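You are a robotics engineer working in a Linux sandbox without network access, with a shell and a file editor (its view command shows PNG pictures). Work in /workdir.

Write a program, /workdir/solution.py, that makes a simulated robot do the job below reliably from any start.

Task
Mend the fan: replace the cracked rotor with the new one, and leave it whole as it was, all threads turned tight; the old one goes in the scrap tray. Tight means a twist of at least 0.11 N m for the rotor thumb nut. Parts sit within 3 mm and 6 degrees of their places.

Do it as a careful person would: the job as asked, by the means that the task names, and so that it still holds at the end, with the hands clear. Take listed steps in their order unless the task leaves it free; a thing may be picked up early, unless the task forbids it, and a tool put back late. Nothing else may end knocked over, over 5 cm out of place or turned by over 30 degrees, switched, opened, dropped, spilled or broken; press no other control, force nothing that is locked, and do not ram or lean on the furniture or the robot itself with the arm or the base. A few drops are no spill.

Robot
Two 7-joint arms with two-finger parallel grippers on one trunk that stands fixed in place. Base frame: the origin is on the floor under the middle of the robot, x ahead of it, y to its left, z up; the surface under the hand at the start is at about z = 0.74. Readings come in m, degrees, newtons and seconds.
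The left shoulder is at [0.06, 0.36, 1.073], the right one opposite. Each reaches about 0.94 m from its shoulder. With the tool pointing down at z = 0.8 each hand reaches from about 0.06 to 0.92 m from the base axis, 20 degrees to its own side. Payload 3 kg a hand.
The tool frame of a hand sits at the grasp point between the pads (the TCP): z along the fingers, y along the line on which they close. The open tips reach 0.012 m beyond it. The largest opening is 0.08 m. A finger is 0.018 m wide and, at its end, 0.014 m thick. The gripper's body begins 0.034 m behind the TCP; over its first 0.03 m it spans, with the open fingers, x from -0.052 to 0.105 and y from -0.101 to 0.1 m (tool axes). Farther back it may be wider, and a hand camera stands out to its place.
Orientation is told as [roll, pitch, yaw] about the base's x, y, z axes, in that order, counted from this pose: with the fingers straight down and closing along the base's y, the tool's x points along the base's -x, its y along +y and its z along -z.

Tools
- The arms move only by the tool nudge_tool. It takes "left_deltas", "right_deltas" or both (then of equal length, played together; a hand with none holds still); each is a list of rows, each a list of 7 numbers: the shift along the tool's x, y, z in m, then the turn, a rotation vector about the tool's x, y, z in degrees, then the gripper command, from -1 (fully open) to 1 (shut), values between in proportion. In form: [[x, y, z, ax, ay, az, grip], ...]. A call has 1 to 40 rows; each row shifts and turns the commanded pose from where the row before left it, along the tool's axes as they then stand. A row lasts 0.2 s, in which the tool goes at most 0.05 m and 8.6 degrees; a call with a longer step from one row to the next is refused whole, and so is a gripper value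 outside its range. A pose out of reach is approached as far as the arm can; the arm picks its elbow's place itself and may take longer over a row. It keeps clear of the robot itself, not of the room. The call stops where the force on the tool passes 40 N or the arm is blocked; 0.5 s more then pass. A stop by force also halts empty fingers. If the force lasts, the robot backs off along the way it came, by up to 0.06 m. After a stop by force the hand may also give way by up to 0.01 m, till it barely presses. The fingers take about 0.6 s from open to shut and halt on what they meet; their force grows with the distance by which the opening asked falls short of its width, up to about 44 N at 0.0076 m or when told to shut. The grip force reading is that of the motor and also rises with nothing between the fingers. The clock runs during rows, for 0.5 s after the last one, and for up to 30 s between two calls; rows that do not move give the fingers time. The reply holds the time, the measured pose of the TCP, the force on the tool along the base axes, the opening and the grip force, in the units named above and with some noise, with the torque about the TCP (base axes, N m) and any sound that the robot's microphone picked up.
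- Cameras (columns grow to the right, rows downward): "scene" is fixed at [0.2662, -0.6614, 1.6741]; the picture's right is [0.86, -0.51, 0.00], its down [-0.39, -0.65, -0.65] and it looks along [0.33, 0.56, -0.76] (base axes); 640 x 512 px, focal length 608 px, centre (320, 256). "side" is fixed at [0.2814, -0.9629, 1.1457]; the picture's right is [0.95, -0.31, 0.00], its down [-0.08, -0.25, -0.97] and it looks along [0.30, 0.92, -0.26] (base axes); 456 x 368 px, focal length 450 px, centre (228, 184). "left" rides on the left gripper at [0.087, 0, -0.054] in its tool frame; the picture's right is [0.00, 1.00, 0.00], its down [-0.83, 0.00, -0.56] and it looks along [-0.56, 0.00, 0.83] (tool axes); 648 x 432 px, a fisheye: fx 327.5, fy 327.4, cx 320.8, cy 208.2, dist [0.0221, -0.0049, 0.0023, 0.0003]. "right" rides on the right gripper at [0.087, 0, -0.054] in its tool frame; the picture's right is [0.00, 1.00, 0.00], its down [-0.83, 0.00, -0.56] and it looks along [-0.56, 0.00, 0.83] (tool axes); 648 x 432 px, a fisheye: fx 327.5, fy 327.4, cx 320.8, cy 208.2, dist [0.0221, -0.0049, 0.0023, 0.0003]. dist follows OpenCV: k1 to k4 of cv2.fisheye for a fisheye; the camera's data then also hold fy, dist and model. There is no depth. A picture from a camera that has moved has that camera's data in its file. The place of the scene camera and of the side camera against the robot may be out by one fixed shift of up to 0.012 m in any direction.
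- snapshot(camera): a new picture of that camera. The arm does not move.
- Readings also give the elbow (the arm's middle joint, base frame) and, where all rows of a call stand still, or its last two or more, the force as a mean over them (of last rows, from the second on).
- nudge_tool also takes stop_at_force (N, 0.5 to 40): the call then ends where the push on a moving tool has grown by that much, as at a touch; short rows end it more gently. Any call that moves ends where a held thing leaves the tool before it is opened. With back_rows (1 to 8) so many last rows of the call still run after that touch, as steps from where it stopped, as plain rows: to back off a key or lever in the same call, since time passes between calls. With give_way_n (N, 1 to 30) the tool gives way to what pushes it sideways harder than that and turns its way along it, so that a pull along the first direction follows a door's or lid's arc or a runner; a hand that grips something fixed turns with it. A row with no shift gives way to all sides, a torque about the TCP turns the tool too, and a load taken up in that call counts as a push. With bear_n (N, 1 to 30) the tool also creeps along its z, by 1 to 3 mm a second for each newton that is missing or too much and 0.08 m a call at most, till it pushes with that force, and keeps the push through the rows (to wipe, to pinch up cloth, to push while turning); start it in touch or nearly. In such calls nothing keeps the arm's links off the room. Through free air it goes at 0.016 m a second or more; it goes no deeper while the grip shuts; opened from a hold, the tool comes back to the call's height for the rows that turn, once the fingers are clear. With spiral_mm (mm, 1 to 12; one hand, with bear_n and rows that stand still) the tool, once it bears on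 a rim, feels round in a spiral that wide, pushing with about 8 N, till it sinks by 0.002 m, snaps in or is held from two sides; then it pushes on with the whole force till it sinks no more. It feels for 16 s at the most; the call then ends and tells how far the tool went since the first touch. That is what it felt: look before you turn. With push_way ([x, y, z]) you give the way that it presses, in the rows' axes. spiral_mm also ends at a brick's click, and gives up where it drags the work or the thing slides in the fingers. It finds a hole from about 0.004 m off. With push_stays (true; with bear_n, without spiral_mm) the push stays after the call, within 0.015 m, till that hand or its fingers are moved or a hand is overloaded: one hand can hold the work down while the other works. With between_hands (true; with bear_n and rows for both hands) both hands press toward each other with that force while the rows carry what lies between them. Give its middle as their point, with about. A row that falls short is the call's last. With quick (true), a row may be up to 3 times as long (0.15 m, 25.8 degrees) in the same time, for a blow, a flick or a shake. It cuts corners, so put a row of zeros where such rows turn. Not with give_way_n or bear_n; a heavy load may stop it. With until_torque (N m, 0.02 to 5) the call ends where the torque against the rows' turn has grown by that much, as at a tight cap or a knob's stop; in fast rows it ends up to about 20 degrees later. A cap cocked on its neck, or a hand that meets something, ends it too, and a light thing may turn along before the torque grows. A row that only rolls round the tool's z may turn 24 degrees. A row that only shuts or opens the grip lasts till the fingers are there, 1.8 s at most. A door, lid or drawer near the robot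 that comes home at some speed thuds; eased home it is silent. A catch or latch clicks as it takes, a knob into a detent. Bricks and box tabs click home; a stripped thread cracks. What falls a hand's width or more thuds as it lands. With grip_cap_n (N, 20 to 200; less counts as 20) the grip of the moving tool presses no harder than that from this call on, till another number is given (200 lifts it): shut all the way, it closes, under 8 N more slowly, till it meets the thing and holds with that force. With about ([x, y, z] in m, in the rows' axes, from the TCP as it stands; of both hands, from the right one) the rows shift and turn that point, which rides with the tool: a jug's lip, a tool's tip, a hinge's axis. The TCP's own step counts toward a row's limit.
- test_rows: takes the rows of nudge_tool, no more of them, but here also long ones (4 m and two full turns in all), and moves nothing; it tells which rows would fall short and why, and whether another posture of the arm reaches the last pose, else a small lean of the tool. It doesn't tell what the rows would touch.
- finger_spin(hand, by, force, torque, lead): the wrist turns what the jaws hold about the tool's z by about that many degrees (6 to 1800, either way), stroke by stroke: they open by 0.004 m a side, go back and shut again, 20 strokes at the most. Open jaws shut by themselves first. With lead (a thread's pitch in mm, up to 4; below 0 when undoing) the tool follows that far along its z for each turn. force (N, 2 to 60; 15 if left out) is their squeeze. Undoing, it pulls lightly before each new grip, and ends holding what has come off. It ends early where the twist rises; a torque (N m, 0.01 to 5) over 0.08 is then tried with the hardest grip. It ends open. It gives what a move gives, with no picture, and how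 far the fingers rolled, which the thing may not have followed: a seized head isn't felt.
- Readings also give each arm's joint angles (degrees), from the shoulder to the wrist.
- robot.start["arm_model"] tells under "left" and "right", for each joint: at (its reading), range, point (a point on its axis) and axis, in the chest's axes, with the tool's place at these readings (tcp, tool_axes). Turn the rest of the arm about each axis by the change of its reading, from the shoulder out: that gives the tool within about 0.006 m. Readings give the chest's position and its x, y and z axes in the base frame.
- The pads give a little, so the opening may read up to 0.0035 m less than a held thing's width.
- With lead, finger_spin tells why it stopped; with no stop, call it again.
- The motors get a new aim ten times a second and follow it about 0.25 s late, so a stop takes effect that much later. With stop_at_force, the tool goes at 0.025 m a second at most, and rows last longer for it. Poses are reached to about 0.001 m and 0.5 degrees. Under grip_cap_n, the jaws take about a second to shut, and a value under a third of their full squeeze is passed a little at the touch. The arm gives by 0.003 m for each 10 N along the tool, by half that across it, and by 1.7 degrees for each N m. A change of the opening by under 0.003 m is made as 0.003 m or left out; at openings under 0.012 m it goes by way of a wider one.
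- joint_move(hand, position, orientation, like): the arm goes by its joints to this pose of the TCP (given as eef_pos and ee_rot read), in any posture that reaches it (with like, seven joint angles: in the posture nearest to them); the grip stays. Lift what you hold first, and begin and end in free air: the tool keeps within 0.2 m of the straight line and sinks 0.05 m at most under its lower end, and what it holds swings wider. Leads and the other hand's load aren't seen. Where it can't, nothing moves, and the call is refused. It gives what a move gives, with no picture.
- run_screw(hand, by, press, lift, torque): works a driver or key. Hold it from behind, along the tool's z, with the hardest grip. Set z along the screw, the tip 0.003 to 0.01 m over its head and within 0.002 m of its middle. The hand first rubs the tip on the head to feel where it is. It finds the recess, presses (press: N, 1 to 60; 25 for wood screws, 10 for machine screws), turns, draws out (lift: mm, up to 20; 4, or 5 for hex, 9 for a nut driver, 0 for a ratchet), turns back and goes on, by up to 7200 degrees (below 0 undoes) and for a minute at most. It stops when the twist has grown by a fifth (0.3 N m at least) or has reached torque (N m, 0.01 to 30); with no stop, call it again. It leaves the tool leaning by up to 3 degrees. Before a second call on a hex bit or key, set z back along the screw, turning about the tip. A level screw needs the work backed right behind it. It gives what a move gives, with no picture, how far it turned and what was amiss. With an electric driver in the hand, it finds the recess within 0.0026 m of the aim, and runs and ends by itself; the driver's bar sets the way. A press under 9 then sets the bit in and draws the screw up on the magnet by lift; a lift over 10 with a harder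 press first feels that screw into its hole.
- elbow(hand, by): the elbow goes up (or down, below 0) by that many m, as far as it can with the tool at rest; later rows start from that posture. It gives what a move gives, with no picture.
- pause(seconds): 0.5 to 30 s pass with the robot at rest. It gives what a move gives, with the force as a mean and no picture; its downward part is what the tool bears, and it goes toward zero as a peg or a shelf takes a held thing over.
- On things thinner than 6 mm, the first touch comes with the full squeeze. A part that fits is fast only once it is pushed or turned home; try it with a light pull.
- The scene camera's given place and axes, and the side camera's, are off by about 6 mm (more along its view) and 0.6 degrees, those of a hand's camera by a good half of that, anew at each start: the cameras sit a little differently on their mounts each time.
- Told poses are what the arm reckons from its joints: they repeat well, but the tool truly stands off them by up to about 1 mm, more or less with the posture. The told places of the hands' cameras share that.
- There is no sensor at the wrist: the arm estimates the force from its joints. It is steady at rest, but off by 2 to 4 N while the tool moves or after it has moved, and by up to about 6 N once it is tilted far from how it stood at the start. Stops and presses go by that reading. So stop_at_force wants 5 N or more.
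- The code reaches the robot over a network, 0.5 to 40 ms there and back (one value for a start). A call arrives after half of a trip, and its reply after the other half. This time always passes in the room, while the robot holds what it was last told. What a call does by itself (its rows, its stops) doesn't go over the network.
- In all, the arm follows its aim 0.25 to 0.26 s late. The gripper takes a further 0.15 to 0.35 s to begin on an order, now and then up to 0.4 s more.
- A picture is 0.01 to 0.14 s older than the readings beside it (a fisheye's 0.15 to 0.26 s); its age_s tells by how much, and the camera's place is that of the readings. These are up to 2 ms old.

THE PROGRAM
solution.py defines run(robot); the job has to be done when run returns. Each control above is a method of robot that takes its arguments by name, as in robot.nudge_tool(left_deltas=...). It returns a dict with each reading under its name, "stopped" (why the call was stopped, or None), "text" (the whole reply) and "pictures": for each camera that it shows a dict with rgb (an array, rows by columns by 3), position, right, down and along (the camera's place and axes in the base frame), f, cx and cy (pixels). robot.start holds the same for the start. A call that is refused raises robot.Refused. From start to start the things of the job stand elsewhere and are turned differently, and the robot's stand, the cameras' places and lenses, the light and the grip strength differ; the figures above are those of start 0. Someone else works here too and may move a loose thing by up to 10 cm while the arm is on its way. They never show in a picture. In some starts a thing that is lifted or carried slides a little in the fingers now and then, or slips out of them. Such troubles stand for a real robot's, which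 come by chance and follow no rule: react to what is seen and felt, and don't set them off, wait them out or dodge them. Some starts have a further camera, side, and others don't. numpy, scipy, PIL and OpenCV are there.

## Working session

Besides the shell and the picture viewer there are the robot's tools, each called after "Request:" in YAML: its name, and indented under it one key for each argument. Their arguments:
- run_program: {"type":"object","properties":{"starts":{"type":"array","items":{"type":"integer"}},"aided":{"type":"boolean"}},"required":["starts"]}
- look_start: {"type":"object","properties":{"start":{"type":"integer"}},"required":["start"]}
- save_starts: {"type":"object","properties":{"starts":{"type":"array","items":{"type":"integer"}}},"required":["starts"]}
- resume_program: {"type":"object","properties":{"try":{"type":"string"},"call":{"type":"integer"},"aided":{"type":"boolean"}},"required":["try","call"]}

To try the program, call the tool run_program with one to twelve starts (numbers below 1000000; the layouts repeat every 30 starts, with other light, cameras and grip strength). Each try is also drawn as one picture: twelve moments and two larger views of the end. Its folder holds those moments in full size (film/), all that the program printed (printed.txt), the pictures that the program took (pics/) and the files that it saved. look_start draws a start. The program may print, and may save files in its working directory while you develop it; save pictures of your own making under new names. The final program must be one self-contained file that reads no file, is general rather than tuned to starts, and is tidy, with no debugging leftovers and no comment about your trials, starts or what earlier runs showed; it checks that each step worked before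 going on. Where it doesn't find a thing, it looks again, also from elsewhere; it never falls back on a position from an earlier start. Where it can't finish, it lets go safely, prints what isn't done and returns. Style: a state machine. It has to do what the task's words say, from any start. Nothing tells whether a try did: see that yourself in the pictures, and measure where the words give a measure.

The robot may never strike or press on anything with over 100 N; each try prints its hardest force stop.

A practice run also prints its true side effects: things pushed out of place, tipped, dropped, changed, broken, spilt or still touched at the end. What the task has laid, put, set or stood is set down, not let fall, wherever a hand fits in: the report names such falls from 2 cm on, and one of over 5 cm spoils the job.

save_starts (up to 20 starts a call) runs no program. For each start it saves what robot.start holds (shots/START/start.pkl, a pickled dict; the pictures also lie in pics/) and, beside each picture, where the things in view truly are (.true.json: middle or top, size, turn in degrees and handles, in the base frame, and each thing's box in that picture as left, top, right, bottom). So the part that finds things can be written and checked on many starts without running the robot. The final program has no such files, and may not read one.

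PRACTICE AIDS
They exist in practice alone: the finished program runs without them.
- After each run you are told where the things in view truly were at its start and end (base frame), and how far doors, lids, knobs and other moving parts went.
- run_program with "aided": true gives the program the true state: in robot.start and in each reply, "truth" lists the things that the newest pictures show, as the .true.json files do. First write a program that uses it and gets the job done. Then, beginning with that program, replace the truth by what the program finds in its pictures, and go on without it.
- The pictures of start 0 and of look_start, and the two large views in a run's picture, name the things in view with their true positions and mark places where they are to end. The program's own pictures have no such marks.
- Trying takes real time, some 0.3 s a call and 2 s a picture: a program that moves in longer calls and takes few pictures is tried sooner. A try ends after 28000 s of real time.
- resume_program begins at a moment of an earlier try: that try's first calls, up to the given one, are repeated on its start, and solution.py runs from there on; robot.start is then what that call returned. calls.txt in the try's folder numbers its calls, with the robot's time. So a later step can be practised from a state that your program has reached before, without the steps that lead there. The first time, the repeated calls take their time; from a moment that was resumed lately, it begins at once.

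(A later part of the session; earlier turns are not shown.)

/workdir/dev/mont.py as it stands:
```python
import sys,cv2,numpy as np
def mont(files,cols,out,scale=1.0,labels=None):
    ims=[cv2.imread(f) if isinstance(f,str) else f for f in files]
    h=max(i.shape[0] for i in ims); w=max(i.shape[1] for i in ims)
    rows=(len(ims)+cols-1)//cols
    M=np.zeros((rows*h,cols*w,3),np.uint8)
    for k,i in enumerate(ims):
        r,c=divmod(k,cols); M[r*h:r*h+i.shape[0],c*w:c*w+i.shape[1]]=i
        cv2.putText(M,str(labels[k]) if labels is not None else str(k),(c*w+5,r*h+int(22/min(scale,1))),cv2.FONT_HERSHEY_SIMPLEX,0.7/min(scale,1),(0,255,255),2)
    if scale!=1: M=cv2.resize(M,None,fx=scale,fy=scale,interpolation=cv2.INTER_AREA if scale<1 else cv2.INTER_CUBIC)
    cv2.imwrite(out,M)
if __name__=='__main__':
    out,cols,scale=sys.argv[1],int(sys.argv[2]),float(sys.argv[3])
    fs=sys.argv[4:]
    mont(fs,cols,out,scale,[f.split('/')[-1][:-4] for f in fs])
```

View /workdir/dev/m_scene.png

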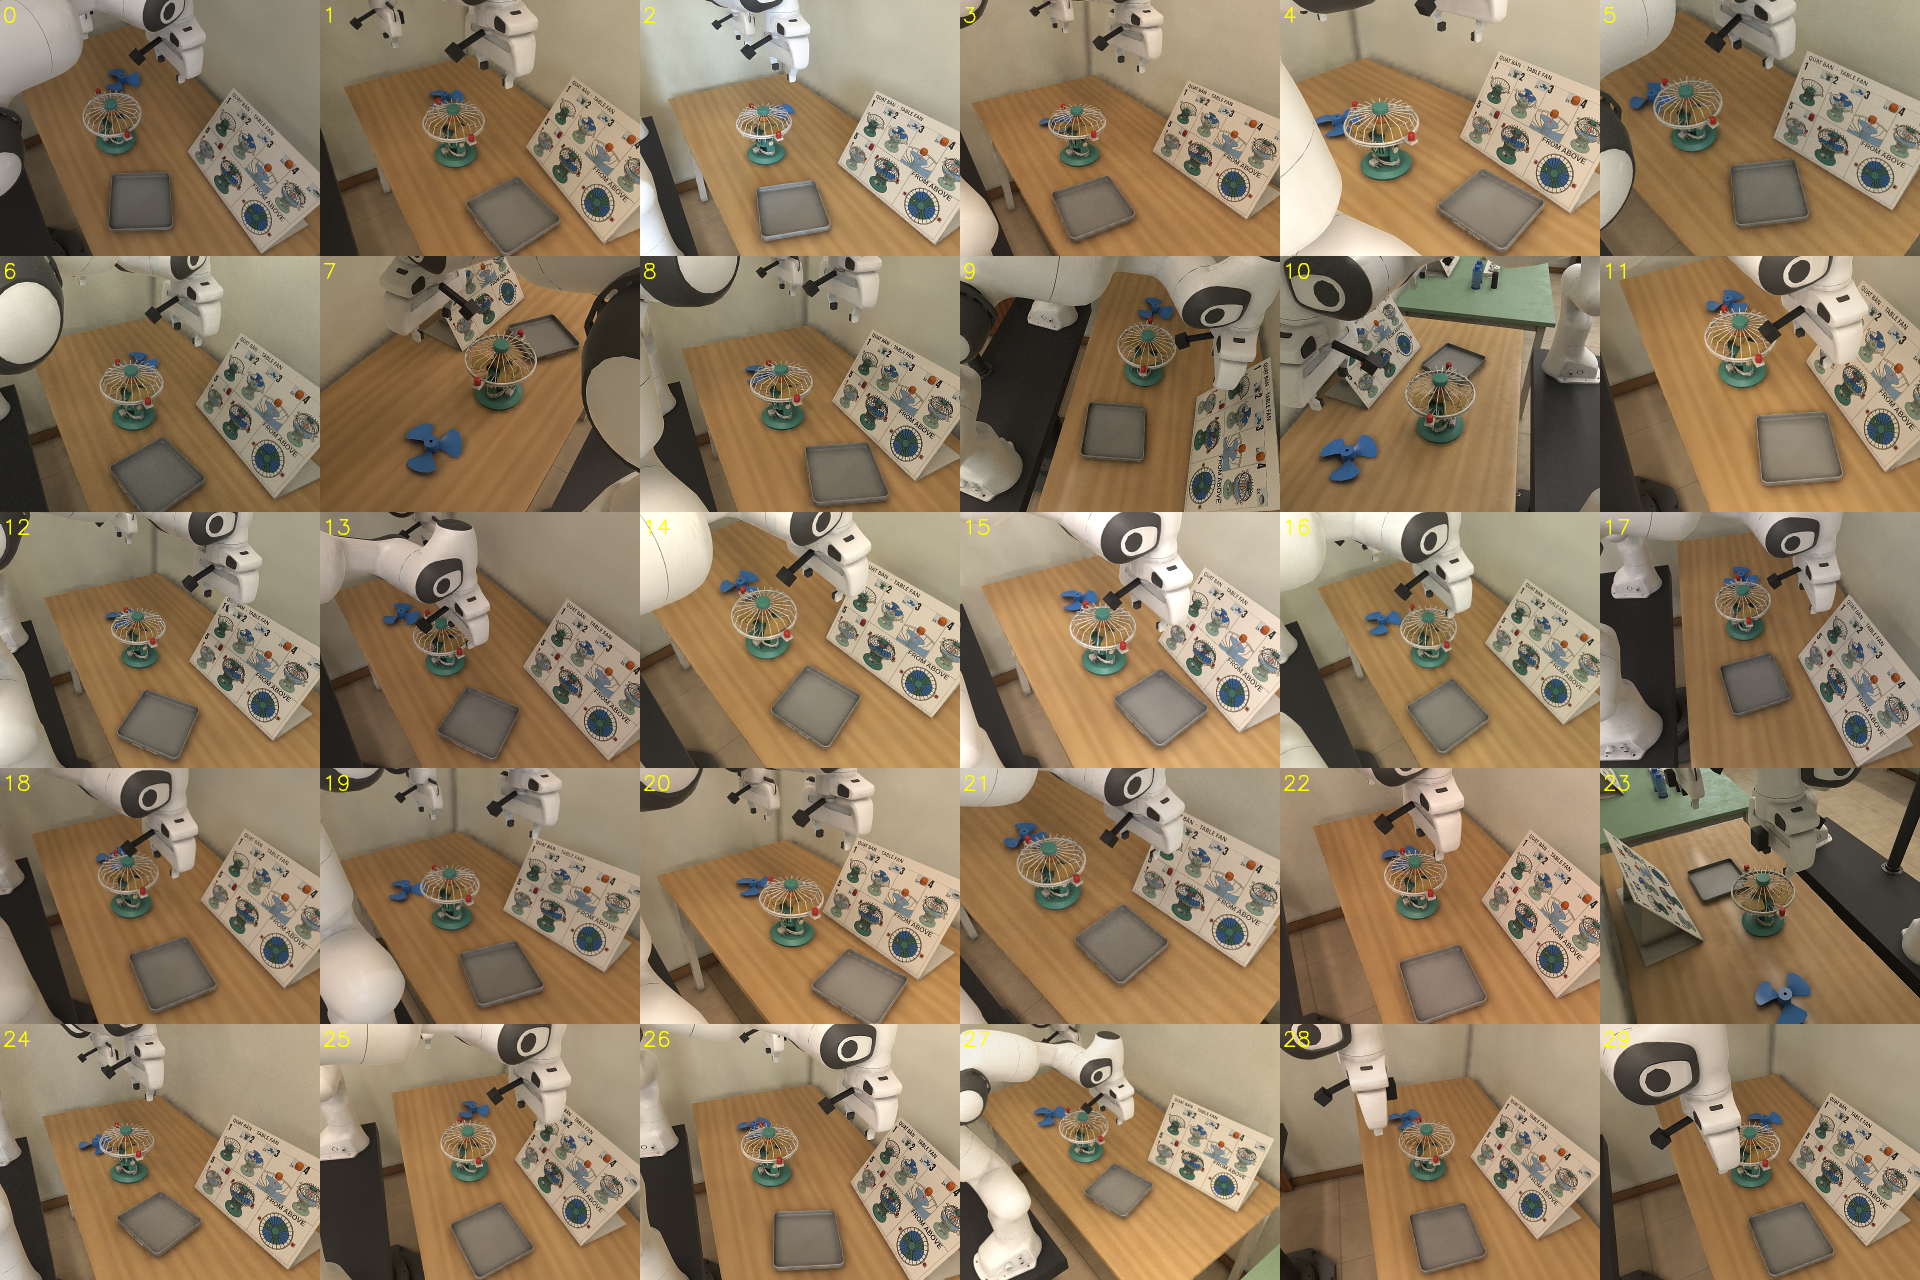

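```bash
cd /workdir; cat > dev/lib0.py <<'E'
import math, pickle
import numpy as np, cv2
from scipy.spatial.transform import Rotation as Rot
DOWN=np.diag([-1.,1.,-1.])
def rot(roll=0,pitch=0,yaw=0):
    return Rot.from_euler('xyz',[roll,pitch,yaw],degrees=True).as_matrix()@DOWN
def gcmd(w): return float(np.clip(1-2*w/0.08,-1,1))
class Bot:
    def __init__(s,robot):
        s.r=robot; s.last=dict(robot.start); s.n=0
        s.g={h:(gcmd(s.last[h+'_gripper_width']) if s.last[h+'_finger_force']<5 else 1.0) for h in('left','right')}
    def up(s,rep,show=False):
        s.last.update(rep)
        if show or rep.get('stopped'): print('  >',' | '.join(l for l in rep['text'].split('\n') if not any(k in l for k in('elbow','chest','joint'))))
        return rep
    def pose(s,h): return np.array(s.last[h+'_eef_pos']),rot(*s.last[h+'_ee_rot'])
    def rows(s,h,p,R,step=0.04,astep=8,g=None):
        p0,R0=s.pose(h); p=np.array(p,float)
        rv=Rot.from_matrix(R0.T@R).as_rotvec(degrees=True)
        n=max(1,math.ceil(np.linalg.norm(p-p0)/step),math.ceil(np.linalg.norm(rv)/astep))
        rows=[];Rc=R0
        if g is not None: s.g[h]=g
        for i in range(n):
            rows.append([*map(float,Rc.T@(p-p0)/n),*map(float,rv/n),s.g[h]])
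            Rc=Rc@Rot.from_rotvec(rv/n,degrees=True).as_matrix()
        return rows
    def go(s,h,p,R=None,step=0.04,astep=8,g=None,show=False,**k):
        if R is None: R=s.pose(h)[1]
        rows=s.rows(h,p,R,step,astep,g)
        for i in range(0,len(rows),40):
            rep=s.up(s.r.nudge_tool(**{h+'_deltas':rows[i:i+40]},**k),show)
            if rep['stopped']: break
        return rep
    def grip(s,h,w,show=True,n=1,**k):
        s.g[h]=gcmd(w)
        return s.up(s.r.nudge_tool(**{h+'_deltas':[[0]*6+[s.g[h]]]*n},**k),show)
    def snap(s,c,name):
        rep=s.r.snapshot(camera=c); pic=rep['pictures'][c]
        cv2.imwrite(name+'.png',pic['rgb'][...,::-1])
        pickle.dump({'pic':pic,'last':{k:v for k,v in s.last.items() if k not in('pictures',)},'truth':rep.get('truth')},open(name+'.pkl','wb'))
        return pic
E
cat > dev/e1.py <<'E'
def run(robot):
    b=Bot(robot)
    r=b.go('right',[0.68,-0.27,1.03],rot(),show=True)
    print(r.keys(), list(r['pictures']))
    b.snap('right','leaf1')
    b.go('right',[0.68,-0.44,1.03],rot(),show=True)
    b.snap('right','leaf2')
    b.go('right',[0.66,-0.44,0.94],rot())
    b.snap('right','leaf3')
    b.go('right',[0.66,-0.27,0.94],rot())
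    b.snap('right','leaf4')
    b.go('right',[0.5,-0.068,1.0],rot())
    b.go('right',[0.5,-0.068,0.95],rot())
    b.snap('right','clipR')
    b.go('right',[0.5,0.05,1.0],rot())
    b.snap('right','fan1')
    b.go('right',[0.5,-0.3,1.1],rot())
    b.go('left',[0.51,0.168,1.0],rot())
    b.go('left',[0.51,0.168,0.94],rot())
    b.snap('left','clipL')
    b.go('left',[0.51,0.34,0.94],rot())
    b.go('left',[0.675,0.338,0.82],rot())
    b.snap('left','rotor1')
    b.go('left',[0.66,0.338,0.88],rot(0,30,0))
    b.snap('left','rotor2')
E
cat dev/lib0.py dev/e1.py > solution.py
```

```text
(no output)
```

Request:
run_program:
  starts: [0]
  aided: true

```text
start 0: the program ran to its end; ended at 22 s after 22 calls; force stops 0; side effects: none; picture: runs/003_start0/film.png
truly, at the start (base frame, m): new rotor middle [0.675, 0.338, 0.757], turned -151.0 degrees; fan guard middle [0.51, 0.05, 0.912], turned -90.0 degrees; rotor thumb nut middle [0.51, 0.05, 0.904], turned -90.0 degrees; guard clip middle [0.51, 0.168, 0.897], turned -90.0 degrees; guard clip middle [0.51, -0.068, 0.897], turned -90.0 degrees; cracked rotor middle [0.51, 0.043, 0.877], turned -90.0 degrees; tfan scrap top [0.465, -0.232, 0.744], turned -119.0 degrees; table fan middle [0.51, 0.05, 0.823], turned -90.0 degrees
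truly, at the end (base frame, m): new rotor middle [0.675, 0.338, 0.757], turned -151.0 degrees; fan guard middle [0.51, 0.05, 0.912], turned -90.0 degrees; rotor thumb nut middle [0.51, 0.05, 0.904], turned -90.0 degrees; guard clip middle [0.51, 0.168, 0.897], turned -90.0 degrees; guard clip middle [0.51, -0.068, 0.897], turned -90.0 degrees; cracked rotor middle [0.51, 0.043, 0.877], turned -90.0 degrees; tfan scrap top [0.465, -0.232, 0.744], turned -119.0 degrees; table fan middle [0.51, 0.05, 0.823], turned -90.0 degrees; scrap tray middle [0.465, -0.232, 0.751], turned -119.0 degrees; leaflet middle [0.798, -0.358, 0.873], turned -93.0 degrees
  > time_s: 1.7 | left_eef_pos: [0.5202, 0.2793, 1.0968] | left_ee_rot: [-0.1, 0.0, 0.1] | left_wrist_force: [0.0, 0.4, -0.1] | left_moment: [-0.02, 0.01, 0.01] | left_gripper_width: 0.08 | left_finger_force: 0.1 | right_eef_pos: [0.6801, -0.27, 1.0303] | right_ee_rot: [0.1, 0.1, 0.1] | right_wrist_force: [-1.8, 0.5, -2.9] | right_moment: [-0.08, -0.01, 0.03] | right_gripper_width: 0.08 | right_finger_force: 0.1
dict_keys(['stopped', 'text', 'time_s', 'left_eef_pos', 'left_ee_rot', 'left_wrist_force', 'left_moment', 'left_gripper_width', 'left_finger_force', 'left_joint angles', 'left_elbow', 'right_eef_pos', 'right_ee_rot', 'right_wrist_force', 'right_moment', 'right_gripper_width', 'right_finger_force', 'right_joint angles', 'right_elbow', "right joints allow a turn about the tool's z of", 'chest position', 'chest axes', 'truth', 'pictures']) []
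  > time_s: 3.3 | left_eef_pos: [0.5204, 0.2792, 1.0967] | left_ee_rot: [-0.1, 0.0, 0.1] | left_wrist_force: [0.3, 0.1, -0.2] | left_moment: [0.04, 0.0, 0.02] | left_gripper_width: 0.08 | left_finger_force: 0.0 | right_eef_pos: [0.6796, -0.4401, 1.03] | right_ee_rot: [0.1, 0.0, 0.1] | right_wrist_force: [-2.0, 1.0, -2.1] | right_moment: [-0.05, -0.08, 0.15] | right_gripper_width: 0.08 | right_finger_force: 0.0
```

```bash
cd /workdir; ls -R runs/003_start0 | head -60; cat runs/003_start0/calls.txt | head -8; cd runs/003_start0; python3 ../../dev/mont.py ../../dev/m.png 2 1.4 leaf[1-4].png
```

```text
runs/003_start0:
calls.txt
clipL.pkl
clipL.png
clipR.pkl
clipR.png
fan1.pkl
fan1.png
film
film.png
leaf1.pkl
leaf1.png
leaf2.pkl
leaf2.png
leaf3.pkl
leaf3.png
leaf4.pkl
leaf4.png
pics
printed.txt
rotor1.pkl
rotor1.png
rotor2.pkl
rotor2.png
solution.py

runs/003_start0/film:
00_0s.png
01_0s.png
02_6s.png
03_6s.png
04_6s.png
05_13s.png
06_13s.png
07_18s.png
08_18s.png
09_18s.png
10_22s.png
11_22s.png

runs/003_start0/pics:
000_left.json
000_left.png
000_right.json
000_right.png
000_scene.json
000_scene.png
000_side.json
000_side.png
002_right.json
002_right.png
004_right.json
004_right.png
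006_right.json
006_right.png
009_right.json
009_right.png
012_right.json
012_right.png
014_right.json
1 1.7 s nudge_tool
2 1.8 s snapshot
3 3.3 s nudge_tool
4 3.3 s snapshot
5 4.4 s nudge_tool
6 4.4 s snapshot
7 6.0 s nudge_tool
8 6.0 s snapshot
```

View /workdir/dev/m.png

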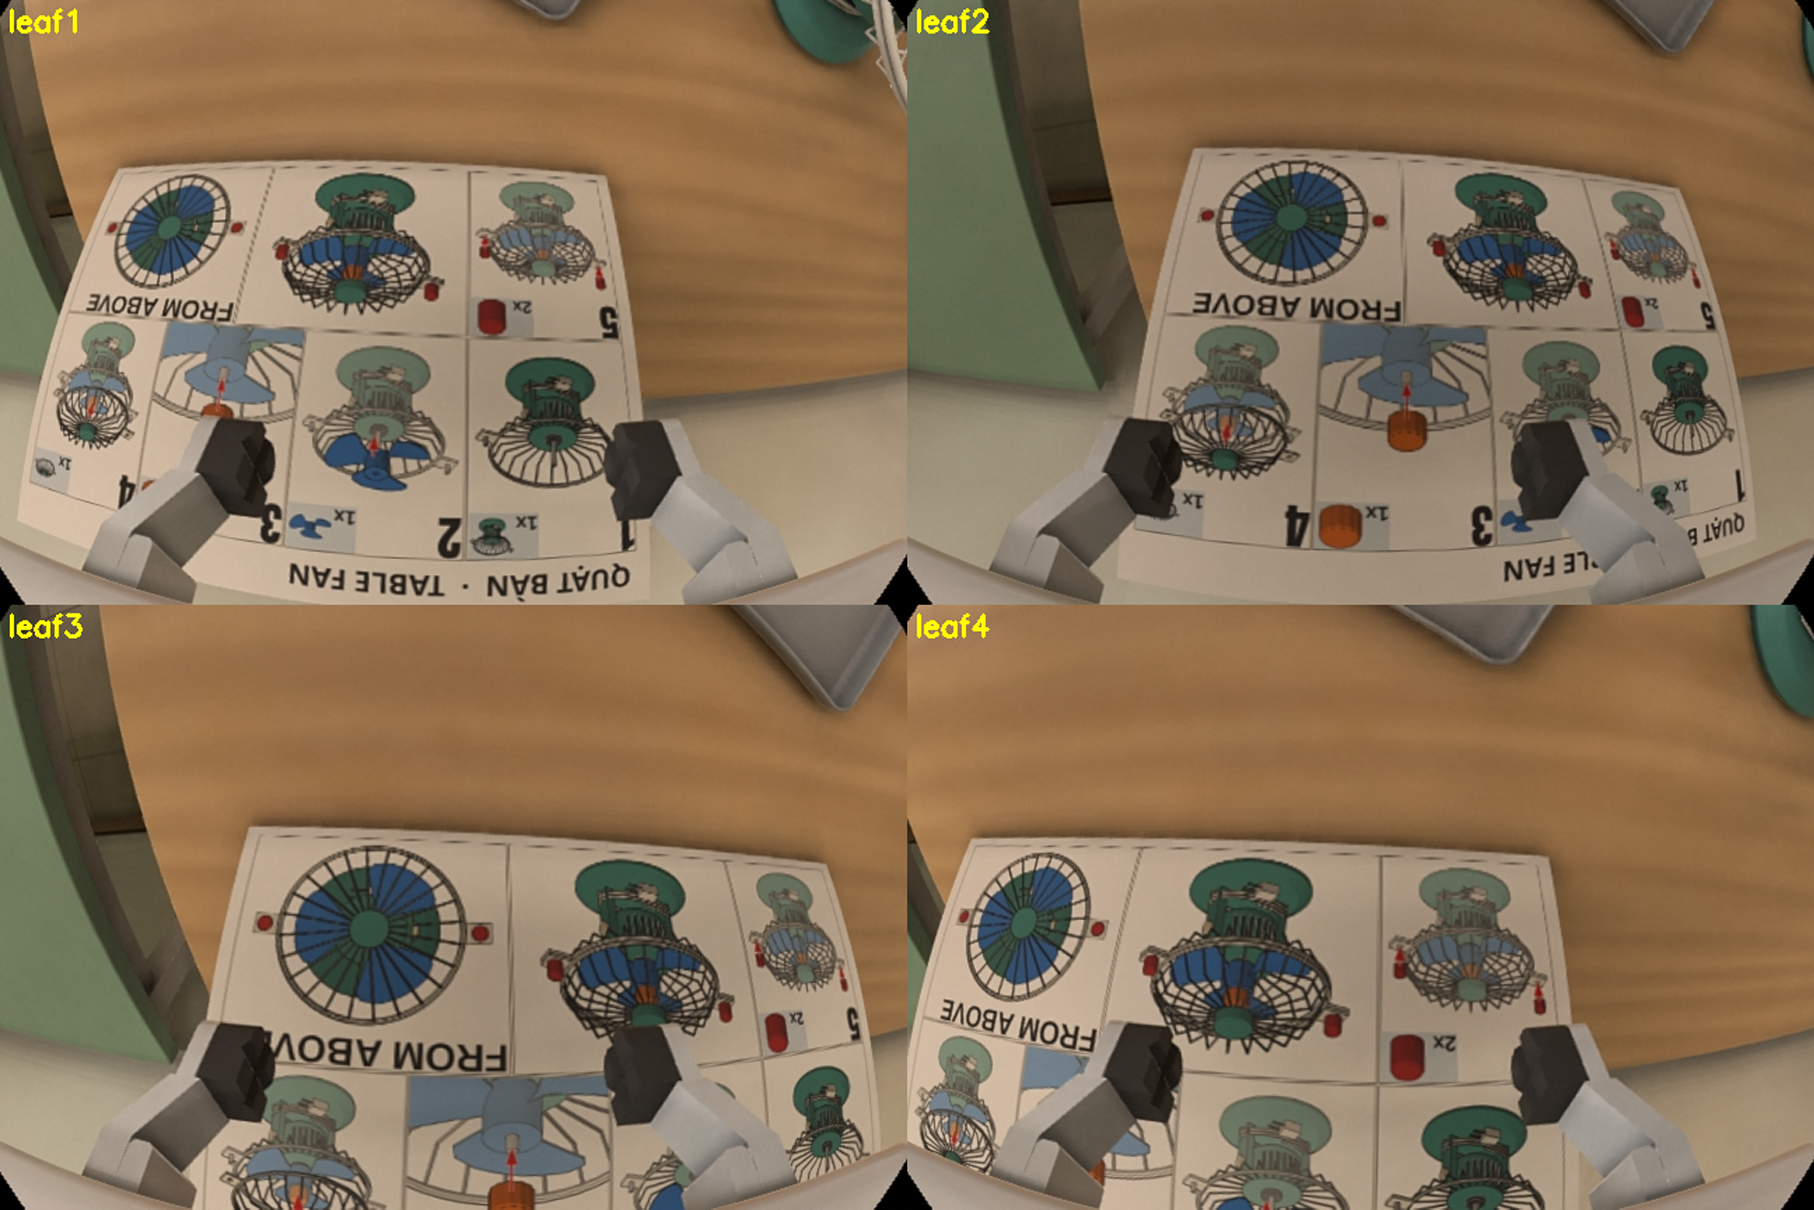

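```bash
cd /workdir/runs/003_start0; python3 ../../dev/mont.py ../../dev/m.png 2 1.4 clipR.png clipL.png fan1.png rotor1.png
```

```text
(no output)
```

View /workdir/dev/m.png

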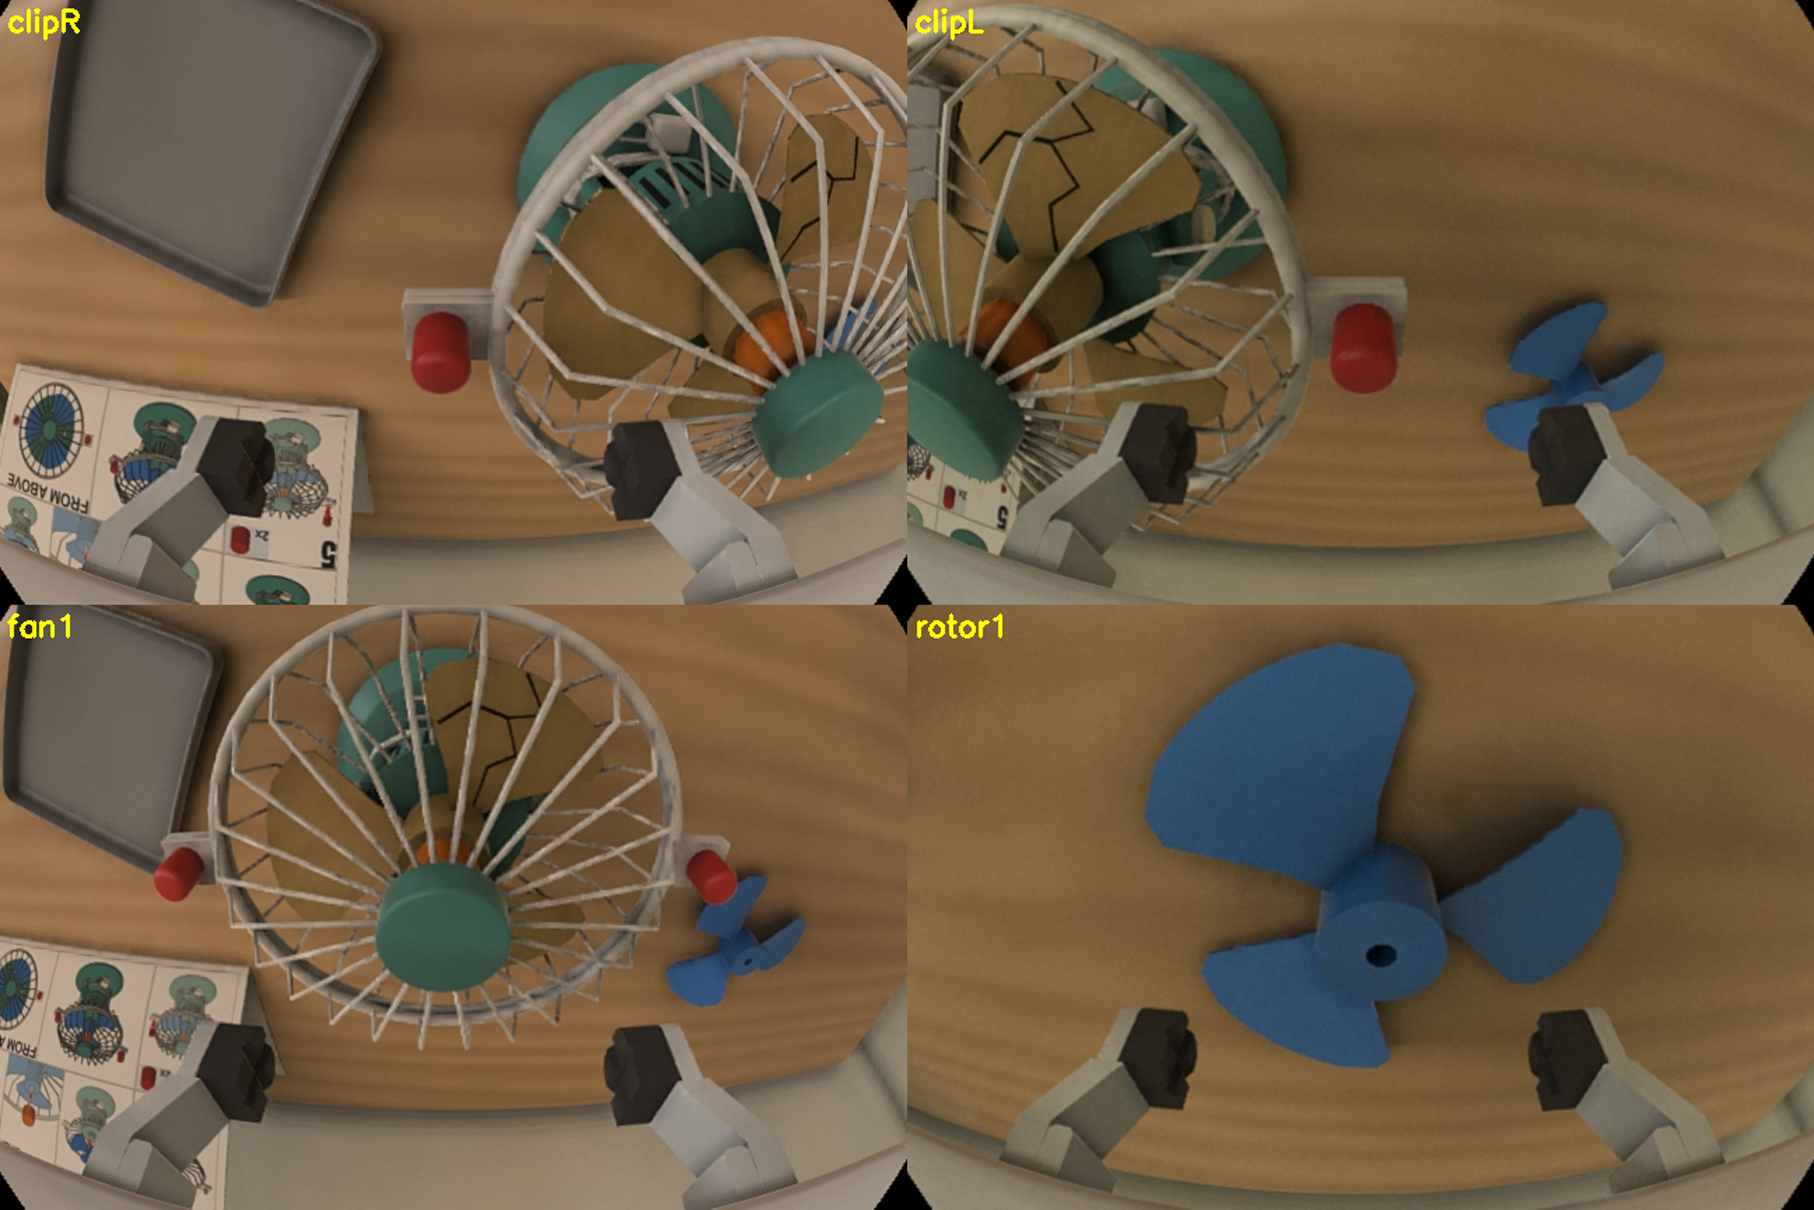

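```bash
cd /workdir; cat >> dev/lib0.py <<'E'
def brief(b,h,tag=''):
    L=b.last
    print(tag,'t',L['time_s'],h[0],L[h+'_eef_pos'],L[h+'_ee_rot'],'F',L[h+'_wrist_force'],'M',L[h+'_moment'],'w',L[h+'_gripper_width'],L[h+'_finger_force'],'stop',L.get('stopped'),[l for l in L['text'].split('\n') if not any(l.startswith(k) for k in('left_','right_','chest','time_s','left joints','right joints'))])
def tru(b,*names):
    for t in b.last.get('truth',[]):
        if not names or any(n in t['name'] for n in names): print('    T',t['name'],t.get('centre'),t.get('size'),t.get('yaw'),t.get('tilt'))
E
sed -i "s/if show or rep.get('stopped'): print.*/if show: print(rep['text'])/; s/def grip(s,h,w,show=True/def grip(s,h,w,show=False/" dev/lib0.py
cat > dev/e2.py <<'E'
def run(robot):
    b=Bot(robot); h='right'
    b.go(h,[0.51,-0.068,1.0],rot(0,0,90),g=gcmd(0.04)); brief(b,h)
    print(b.last['right_joint angles'], b.last["right joints allow a turn about the tool's z of"])
    b.go(h,[0.51,-0.068,0.93],rot(0,0,90))
    b.snap(h,'a1')
    b.go(h,[0.51,-0.068,0.903],rot(0,0,90),stop_at_force=8); brief(b,h)
    b.snap(h,'a2')
    b.grip(h,0); brief(b,h,'grip')
    b.snap(h,'a3')
    for i in range(10):
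        b.up(robot.nudge_tool(right_deltas=[[0,0,-0.002,0,0,0,1]])); brief(b,h,'pull')
    b.snap(h,'a4'); tru(b,'fan','clip')
    b.go(h,[0.51,-0.068,0.96],rot(0,0,90)); brief(b,h)
    b.snap(h,'a5'); tru(b,'fan','clip')
    b.go(h,[0.51,-0.1,0.93],rot(0,0,90)); brief(b,h)
    b.snap(h,'a6')
E
cat dev/lib0.py dev/e2.py > solution.py
```

```text
(no output)
```

Request:
run_program:
  starts: [0]
  aided: true

```text
start 0: the program ran to its end; ended at 16 s after 22 calls; force stops 0; side effects: tfan body was pushed out of place; tfan clip1 is still touched; picture: runs/004_start0/film.png
truly, at the start (base frame, m): new rotor middle [0.675, 0.338, 0.757], turned -151.0 degrees; fan guard middle [0.51, 0.05, 0.912], turned -90.0 degrees; rotor thumb nut middle [0.51, 0.05, 0.904], turned -90.0 degrees; guard clip middle [0.51, 0.168, 0.897], turned -90.0 degrees; guard clip middle [0.51, -0.068, 0.897], turned -90.0 degrees; cracked rotor middle [0.51, 0.043, 0.877], turned -90.0 degrees; tfan scrap top [0.465, -0.232, 0.744], turned -119.0 degrees; table fan middle [0.51, 0.05, 0.823], turned -90.0 degrees
truly, at the end (base frame, m): new rotor middle [0.675, 0.338, 0.757], turned -151.0 degrees; fan guard middle [0.512, 0.016, 0.923], turned -90.0 degrees; rotor thumb nut middle [0.512, 0.013, 0.916], turned -90.0 degrees; guard clip middle [0.511, 0.128, 0.885], turned -90.0 degrees; guard clip middle [0.512, -0.103, 0.932], turned -90.0 degrees; cracked rotor middle [0.512, 0.002, 0.89], turned -90.0 degrees; tfan scrap top [0.465, -0.232, 0.744], turned -119.0 degrees; table fan middle [0.511, -0.003, 0.836], turned -90.0 degrees; scrap tray middle [0.465, -0.232, 0.751], turned -119.0 degrees; leaflet middle [0.798, -0.358, 0.873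], turned -93.0 degrees
.27, 0.09, 0.09] w 0.04 0.1 stop None []
[20.0, 2.9, 13.1, 126.1, -1.0, 51.0, -56.5] [170.0, -150.0]
 t 5.5 r [0.5101, -0.0677, 0.9025] [0.0, 0.1, 90.0] F [-1.7, 1.0, -3.4] M [-0.24, -0.04, -0.12] w 0.04 0.1 stop None []
grip t 6.6 r [0.5102, -0.0678, 0.9026] [0.0, 0.1, 90.0] F [-1.8, 1.0, -3.4] M [-0.29, -0.03, -0.12] w 0.0171 44.3 stop None []
pull t 7.3 r [0.5101, -0.0678, 0.9026] [0.0, 0.1, 90.0] F [-1.2, 1.8, -8.5] M [-0.27, -0.05, -0.12] w 0.0171 43.8 stop None []
pull t 8.1 r [0.5094, -0.067, 0.9038] [0.0, 0.1, 90.0] F [-1.2, 3.9, -10.6] M [-0.21, 0.05, -0.19] w 0.0171 44.5 stop None []
pull t 8.8 r [0.5098, -0.0668, 0.9053] [0.1, 0.3, 90.0] F [-0.8, 3.6, -11.8] M [-0.16, -0.02, -0.03] w 0.0171 44.2 stop None []
pull t 9.5 r [0.5098, -0.0666, 0.907] [0.1, 0.3, 90.1] F [-0.4, 4.1, -11.4] M [-0.1, 0.02, 0.03] w 0.0171 43.6 stop None []
pull t 10.2 r [0.5097, -0.0669, 0.9095] [0.1, 0.3, 90.1] F [-0.6, 5.4, -10.6] M [-0.25, 0.04, 0.03] w 0.0171 44.1 stop None []
pull t 10.9 r [0.5096, -0.0667, 0.9112] [0.1, 0.3, 90.1] F [-1.2, 5.5, -11.2] M [-0.17, 0.04, 0.04] w 0.0171 44.7 stop None []
pull t 11.6 r [0.51, -0.0672, 0.914] [0.1, 0.3, 90.1] F [-1.4, 5.0, -11.4] M [-0.18, -0.05, 0.11] w 0.0171 43.4 stop None []
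pull t 12.3 r [0.5103, -0.067, 0.9159] [0.1, 0.3, 90.1] F [-1.0, 5.1, -11.7] M [-0.35, -0.04, 0.13] w 0.0171 43.6 stop None []
pull t 13.1 r [0.5094, -0.0676, 0.9189] [0.1, 0.3, 90.0] F [-0.7, 4.6, -10.9] M [-0.23, -0.04, 0.1] w 0.0171 43.5 stop None []
pull t 13.8 r [0.5097, -0.0677, 0.9225] [0.0, 0.3, 90.0] F [-1.0, 5.1, -11.1] M [-0.34, -0.08, 0.12] w 0.0171 43.7 stop None []
    T fan guard [0.51, 0.051, 0.919] [0.26, 0.208, 0.058] -90.0 6
    T guard clip [0.51, 0.167, 0.892] [0.018, 0.018, 0.02] -90.0 6
    T guard clip [0.51, -0.068, 0.918] [0.018, 0.018, 0.02] -90.0 6
    T tfan scrap None [0.194, 0.194] -119.0 None
    T table fan [0.51, 0.041, 0.831] [0.26, 0.208, 0.166] -90.0 6
 t 14.6 r [0.511, -0.0691, 0.9612] [0.2, -0.2, 90.0] F [0.2, 1.4, -8.0] M [0.0, 0.04, -0.04] w 0.0172 44.1 stop None []
    T fan guard [0.511, 0.047, 0.927] [0.26, 0.208, 0.058] -90.0 21
    T guard clip [0.511, 0.151, 0.871] [0.018, 0.018, 0.02] -90.0 21
    T guard clip [0.511, -0.069, 0.956] [0.018, 0.018, 0.02] -90.0 21
    T tfan scrap None [0.194, 0.194] -119.0 None
    T table fan [0.511, 0.014, 0.844] [0.26, 0.208, 0.166] -90.0 21
 t 15.5 r [0.5118, -0.1032, 0.9374] [-0.4, -0.3, 89.7] F [-2.8, -11.9, 9.1] M [-0.05, -0.02, 0.01] w 0.0172 43.7 stop None []
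```

```bash
cd /workdir; cat > dev/cam.py <<'E'
import numpy as np, cv2, pickle
def proj(pic,P):
    P=np.asarray(P,float); A=np.array([pic['right'],pic['down'],pic['along']])
    q=(P-pic['position'])@A.T
    if 'dist' in pic:
        r=np.hypot(q[...,0],q[...,1])+1e-12; t=np.arctan2(r,q[...,2]); k=pic['dist']
        d=t*(1+k[0]*t**2+k[1]*t**4+k[2]*t**6+k[3]*t**8)/r
    else: d=1/q[...,2]
    return np.stack([pic['cx']+pic['f']*q[...,0]*d,pic['cy']+pic.get('fy',pic['f'])*q[...,1]*d],-1)
def ray(pic,uv):
    uv=np.asarray(uv,float); x=(uv[...,0]-pic['cx'])/pic['f']; y=(uv[...,1]-pic['cy'])/pic.get('fy',pic['f'])
    if 'dist' in pic:
        d=np.hypot(x,y)+1e-12; t=d.copy(); k=pic['dist']
        for _ in range(8): t=d/(1+k[0]*t**2+k[1]*t**4+k[2]*t**6+k[3]*t**8)
        q=np.stack([x/d*np.sin(t),y/d*np.sin(t),np.cos(t)],-1)
    else:
        q=np.stack([x,y,np.ones_like(x)],-1); q/=np.linalg.norm(q,axis=-1,keepdims=True)
    return q@np.array([pic['right'],pic['down'],pic['along']])
def onz(pic,uv,z):
    r=ray(pic,uv); return pic['position']+r*((z-pic['position'][2])/r[...,2])[...,None]
def ortho(pic,c,z,half,res):
    n=int(2*half/res); g=(np.arange(n)-(n-1)/2)*res
    X,Y=np.meshgrid(c[0]-g,c[1]-g,indexing='ij')
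    uv=proj(pic,np.stack([X,Y,np.full_like(X,z)],-1)).astype(np.float32)
    return cv2.remap(np.ascontiguousarray(pic['rgb'][...,::-1]),uv[...,0],uv[...,1],cv2.INTER_CUBIC)
def load(f): return pickle.load(open(f,'rb'))['pic']
def grid(im,res,step=0.01):
    im=im.copy(); n=im.shape[0]; c=(n-1)/2
    for k in range(-40,41):
        p=int(round(c+k*step/res))
        if 0<=p<n:
            for j in range(-40,41):
                q=int(round(c+j*step/res))
                if 0<=q<n: cv2.circle(im,(p,q),2 if (k or j) else 4,(0,255,255),-1)
    return im
def crop(f,u,v,h,s):
    im=cv2.imread(f) if isinstance(f,str) else f
    im=cv2.copyMakeBorder(im,h,h,h,h,cv2.BORDER_CONSTANT)
    return cv2.resize(im[int(v):int(v)+2*h,int(u):int(u)+2*h],None,fx=s,fy=s,interpolation=cv2.INTER_CUBIC)
E
cd dev; python3 -c "
from cam import *; from mont import mont
R='../runs/003_start0/'
a=grid(ortho(load(R+'fan1.pkl'),(0.51,0.05),0.941,0.03,0.0001),0.0001)
b=grid(ortho(load(R+'rotor1.pkl'),(0.675,0.338),0.774,0.03,0.0001),0.0001)
c=grid(ortho(load(R+'clipL.pkl'),(0.51,0.168),0.887,0.03,0.0001),0.0001)
d=grid(ortho(load(R+'rotor2.pkl'),(0.675,0.338),0.774,0.09,0.0003),0.0003)
e=grid(ortho(load(R+'clipR.pkl'),(0.51,0.05),0.745,0.09,0.0003),0.0003)
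f=cv2.resize(cv2.imread('../runs/004_start0/a3.png'),None,fx=0.92,fy=0.92)
mont([a,b,c,d,e,f],3,'m.png',0.85)
"
```

```text
(no output)
```

View /workdir/dev/m.png

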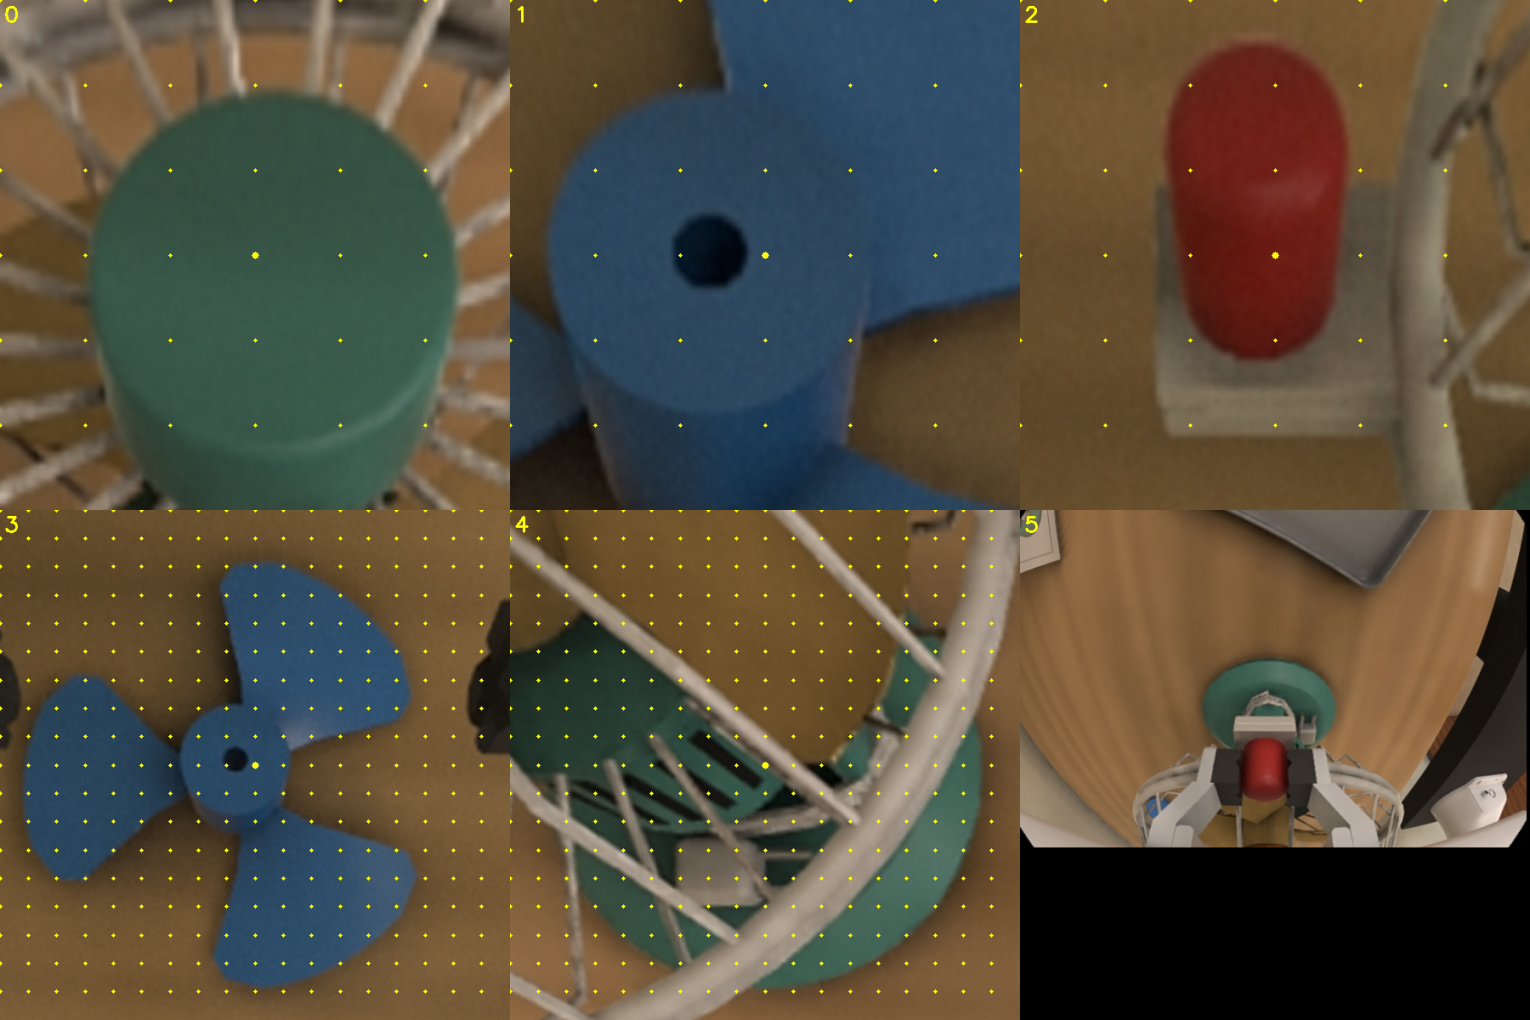

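```bash
cd /workdir; cat > dev/e3.py <<'E'
def run(robot):
    b=Bot(robot); h='right'; o='left'
    b.go(h,[0.51,-0.25,1.05],rot(0,0,90),g=gcmd(0.04))
    b.go(o,[0.51,0.05,1.0],rot(0,0,-90),g=gcmd(0.07)); brief(b,o)
    print(b.last['left_joint angles'])
    b.go(o,[0.51,0.05,0.96],rot(0,0,-90)); b.snap(o,'k1')
    b.go(o,[0.51,0.05,0.938],rot(0,0,-90),stop_at_force=8); brief(b,o)
    b.grip(o,0); brief(b,o,'grip'); b.snap(o,'k2')
    b.up(robot.nudge_tool(left_deltas=[[0]*6+[1]]*8,bear_n=20,push_stays=True)); brief(b,o,'bear')
    print(robot.test_rows(right_deltas=b.rows(h,[0.51,-0.068,0.93],rot(0,0,90)))['text'])
    b.go(h,[0.51,-0.12,0.95],rot(0,0,90)); brief(b,h)
    b.go(h,[0.51,-0.068,0.93],rot(0,0,90),stop_at_force=10); brief(b,h)
    b.snap('side','s1'); b.snap('scene','s2')
    b.go(h,[0.51,-0.068,0.903],rot(0,0,90),stop_at_force=8); brief(b,h)
    b.grip(h,0); brief(b,h,'grip')
    for i in range(10):
        b.up(robot.nudge_tool(right_deltas=[[0,0,-0.002,0,0,0,1]])); brief(b,h,'pull'); print('      ',b.last['left_eef_pos'],b.last['left_wrist_force'])
    b.snap(h,'a4'); tru(b,'fan','clip')
E
cat dev/lib0.py dev/e3.py > solution.py
```

```text
(no output)
```

Request:
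run_program:
  starts: [0]
  aided: true

```text
start 0: the program ran to its end; ended at 29 s after 26 calls; force stops 0; side effects: tfan guard is still touched; tfan clip1 is still touched; picture: runs/005_start0/film.png
truly, at the start (base frame, m): new rotor middle [0.675, 0.338, 0.757], turned -151.0 degrees; fan guard middle [0.51, 0.05, 0.912], turned -90.0 degrees; rotor thumb nut middle [0.51, 0.05, 0.904], turned -90.0 degrees; guard clip middle [0.51, 0.168, 0.897], turned -90.0 degrees; guard clip middle [0.51, -0.068, 0.897], turned -90.0 degrees; cracked rotor middle [0.51, 0.043, 0.877], turned -90.0 degrees; tfan scrap top [0.465, -0.232, 0.744], turned -119.0 degrees; table fan middle [0.51, 0.05, 0.823], turned -90.0 degrees
truly, at the end (base frame, m): new rotor middle [0.675, 0.338, 0.757], turned -151.0 degrees; fan guard middle [0.51, 0.05, 0.912], turned -90.0 degrees; rotor thumb nut middle [0.51, 0.05, 0.904], turned -90.0 degrees; guard clip middle [0.51, 0.168, 0.897], turned -90.0 degrees; guard clip middle [0.51, -0.068, 0.917], turned -90.0 degrees; cracked rotor middle [0.51, 0.043, 0.877], turned -90.0 degrees; tfan scrap top [0.465, -0.232, 0.744], turned -119.0 degrees; table fan middle [0.51, 0.05, 0.823], turned -90.0 degrees; scrap tray middle [0.465, -0.232, 0.751], turned -119.0 degrees; leaflet middle [0.798, -0.358, 0.873], turned -93.0 degrees
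.13, -0.01] w 0.04 0.1 stop None []
 t 17.8 r [0.51, -0.0681, 0.9298] [0.2, -0.1, 90.1] F [0.5, 1.1, -0.9] M [-0.17, -0.15, 0.13] w 0.04 0.0 stop None []
 t 19.6 r [0.5101, -0.0678, 0.9025] [-0.2, 0.2, 89.7] F [-1.7, 1.2, -3.8] M [-0.17, -0.29, -0.15] w 0.04 0.1 stop None []
grip t 20.7 r [0.51, -0.0678, 0.9028] [-0.2, 0.2, 90.2] F [0.0, 2.1, -1.7] M [-0.17, -0.18, -0.12] w 0.0171 44.3 stop None []
pull t 21.4 r [0.51, -0.0678, 0.9028] [-0.1, 0.1, 90.2] F [-1.0, 4.0, -7.6] M [-0.14, -0.18, -0.12] w 0.0171 43.9 stop None []
       [0.5102, 0.0499, 0.9395] [-2.1, 2.7, 20.8]
pull t 22.1 r [0.51, -0.0678, 0.9029] [-0.1, 0.1, 90.2] F [0.5, 5.3, -13.0] M [-0.12, -0.21, -0.12] w 0.0171 43.9 stop None []
       [0.5102, 0.0499, 0.9395] [-2.4, 2.7, 21.3]
pull t 23.6 r [0.5096, -0.0678, 0.9075] [-0.3, 0.2, 90.2] F [0.2, 1.3, -2.1] M [-0.03, -0.14, 0.0] w 0.0171 44.3 stop None ['heard: pop']
       [0.5102, 0.0498, 0.9395] [-1.9, 2.8, 19.3]
pull t 24.3 r [0.5096, -0.0677, 0.9096] [-0.2, 0.2, 90.2] F [0.0, 2.1, -2.4] M [0.0, -0.19, 0.1] w 0.0171 44.2 stop None []
       [0.5102, 0.0498, 0.9395] [-1.7, 2.6, 18.9]
pull t 25.0 r [0.5094, -0.0676, 0.911] [-0.2, 0.2, 90.2] F [0.2, 2.0, -2.6] M [-0.07, -0.13, 0.17] w 0.0171 43.6 stop None []
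       [0.5103, 0.0498, 0.9395] [-2.1, 2.9, 19.4]
pull t 26.4 r [0.5104, -0.0675, 0.9145] [-0.2, 0.2, 90.2] F [-0.4, 2.4, -3.0] M [-0.3, -0.12, 0.06] w 0.0171 44.0 stop None []
       [0.5103, 0.0497, 0.9395] [-1.5, 2.6, 18.9]
pull t 27.1 r [0.5097, -0.0675, 0.9167] [-0.2, 0.2, 90.2] F [-0.8, 1.5, -2.8] M [-0.33, -0.24, -0.03] w 0.0171 44.3 stop None []
       [0.5103, 0.0497, 0.9395] [-1.3, 2.5, 18.6]
pull t 27.8 r [0.5104, -0.0683, 0.9184] [-0.2, 0.2, 90.2] F [-1.1, 0.9, -2.3] M [-0.14, -0.02, -0.19] w 0.0171 43.9 stop None []
       [0.5103, 0.0497, 0.9395] [-1.1, 2.5, 18.8]
pull t 28.6 r [0.5098, -0.0682, 0.9207] [-0.2, 0.2, 90.2] F [-0.9, 1.5, -2.1] M [-0.1, -0.09, -0.07] w 0.0171 44.4 stop None []
       [0.5103, 0.0497, 0.9395] [-1.2, 2.3, 18.7]
pull t 29.3 r [0.5098, -0.0677, 0.9225] [-0.2, 0.2, 90.2] F [-1.3, 0.9, -2.1] M [-0.02, -0.18, -0.08] w 0.0171 43.8 stop None []
       [0.5103, 0.0497, 0.9395] [-2.3, 2.8, 20.2]
    T fan guard [0.51, 0.05, 0.912] [0.26, 0.208, 0.058] -90.0 0
    T guard clip [0.51, 0.168, 0.897] [0.018, 0.018, 0.02] -90.0 0
    T guard clip [0.51, -0.068, 0.917] [0.018, 0.018, 0.02] -90.0 0
    T tfan scrap None [0.194, 0.194] -119.0 None
    T table fan [0.51, 0.05, 0.823] [0.26, 0.208, 0.166] -90.0 0
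```

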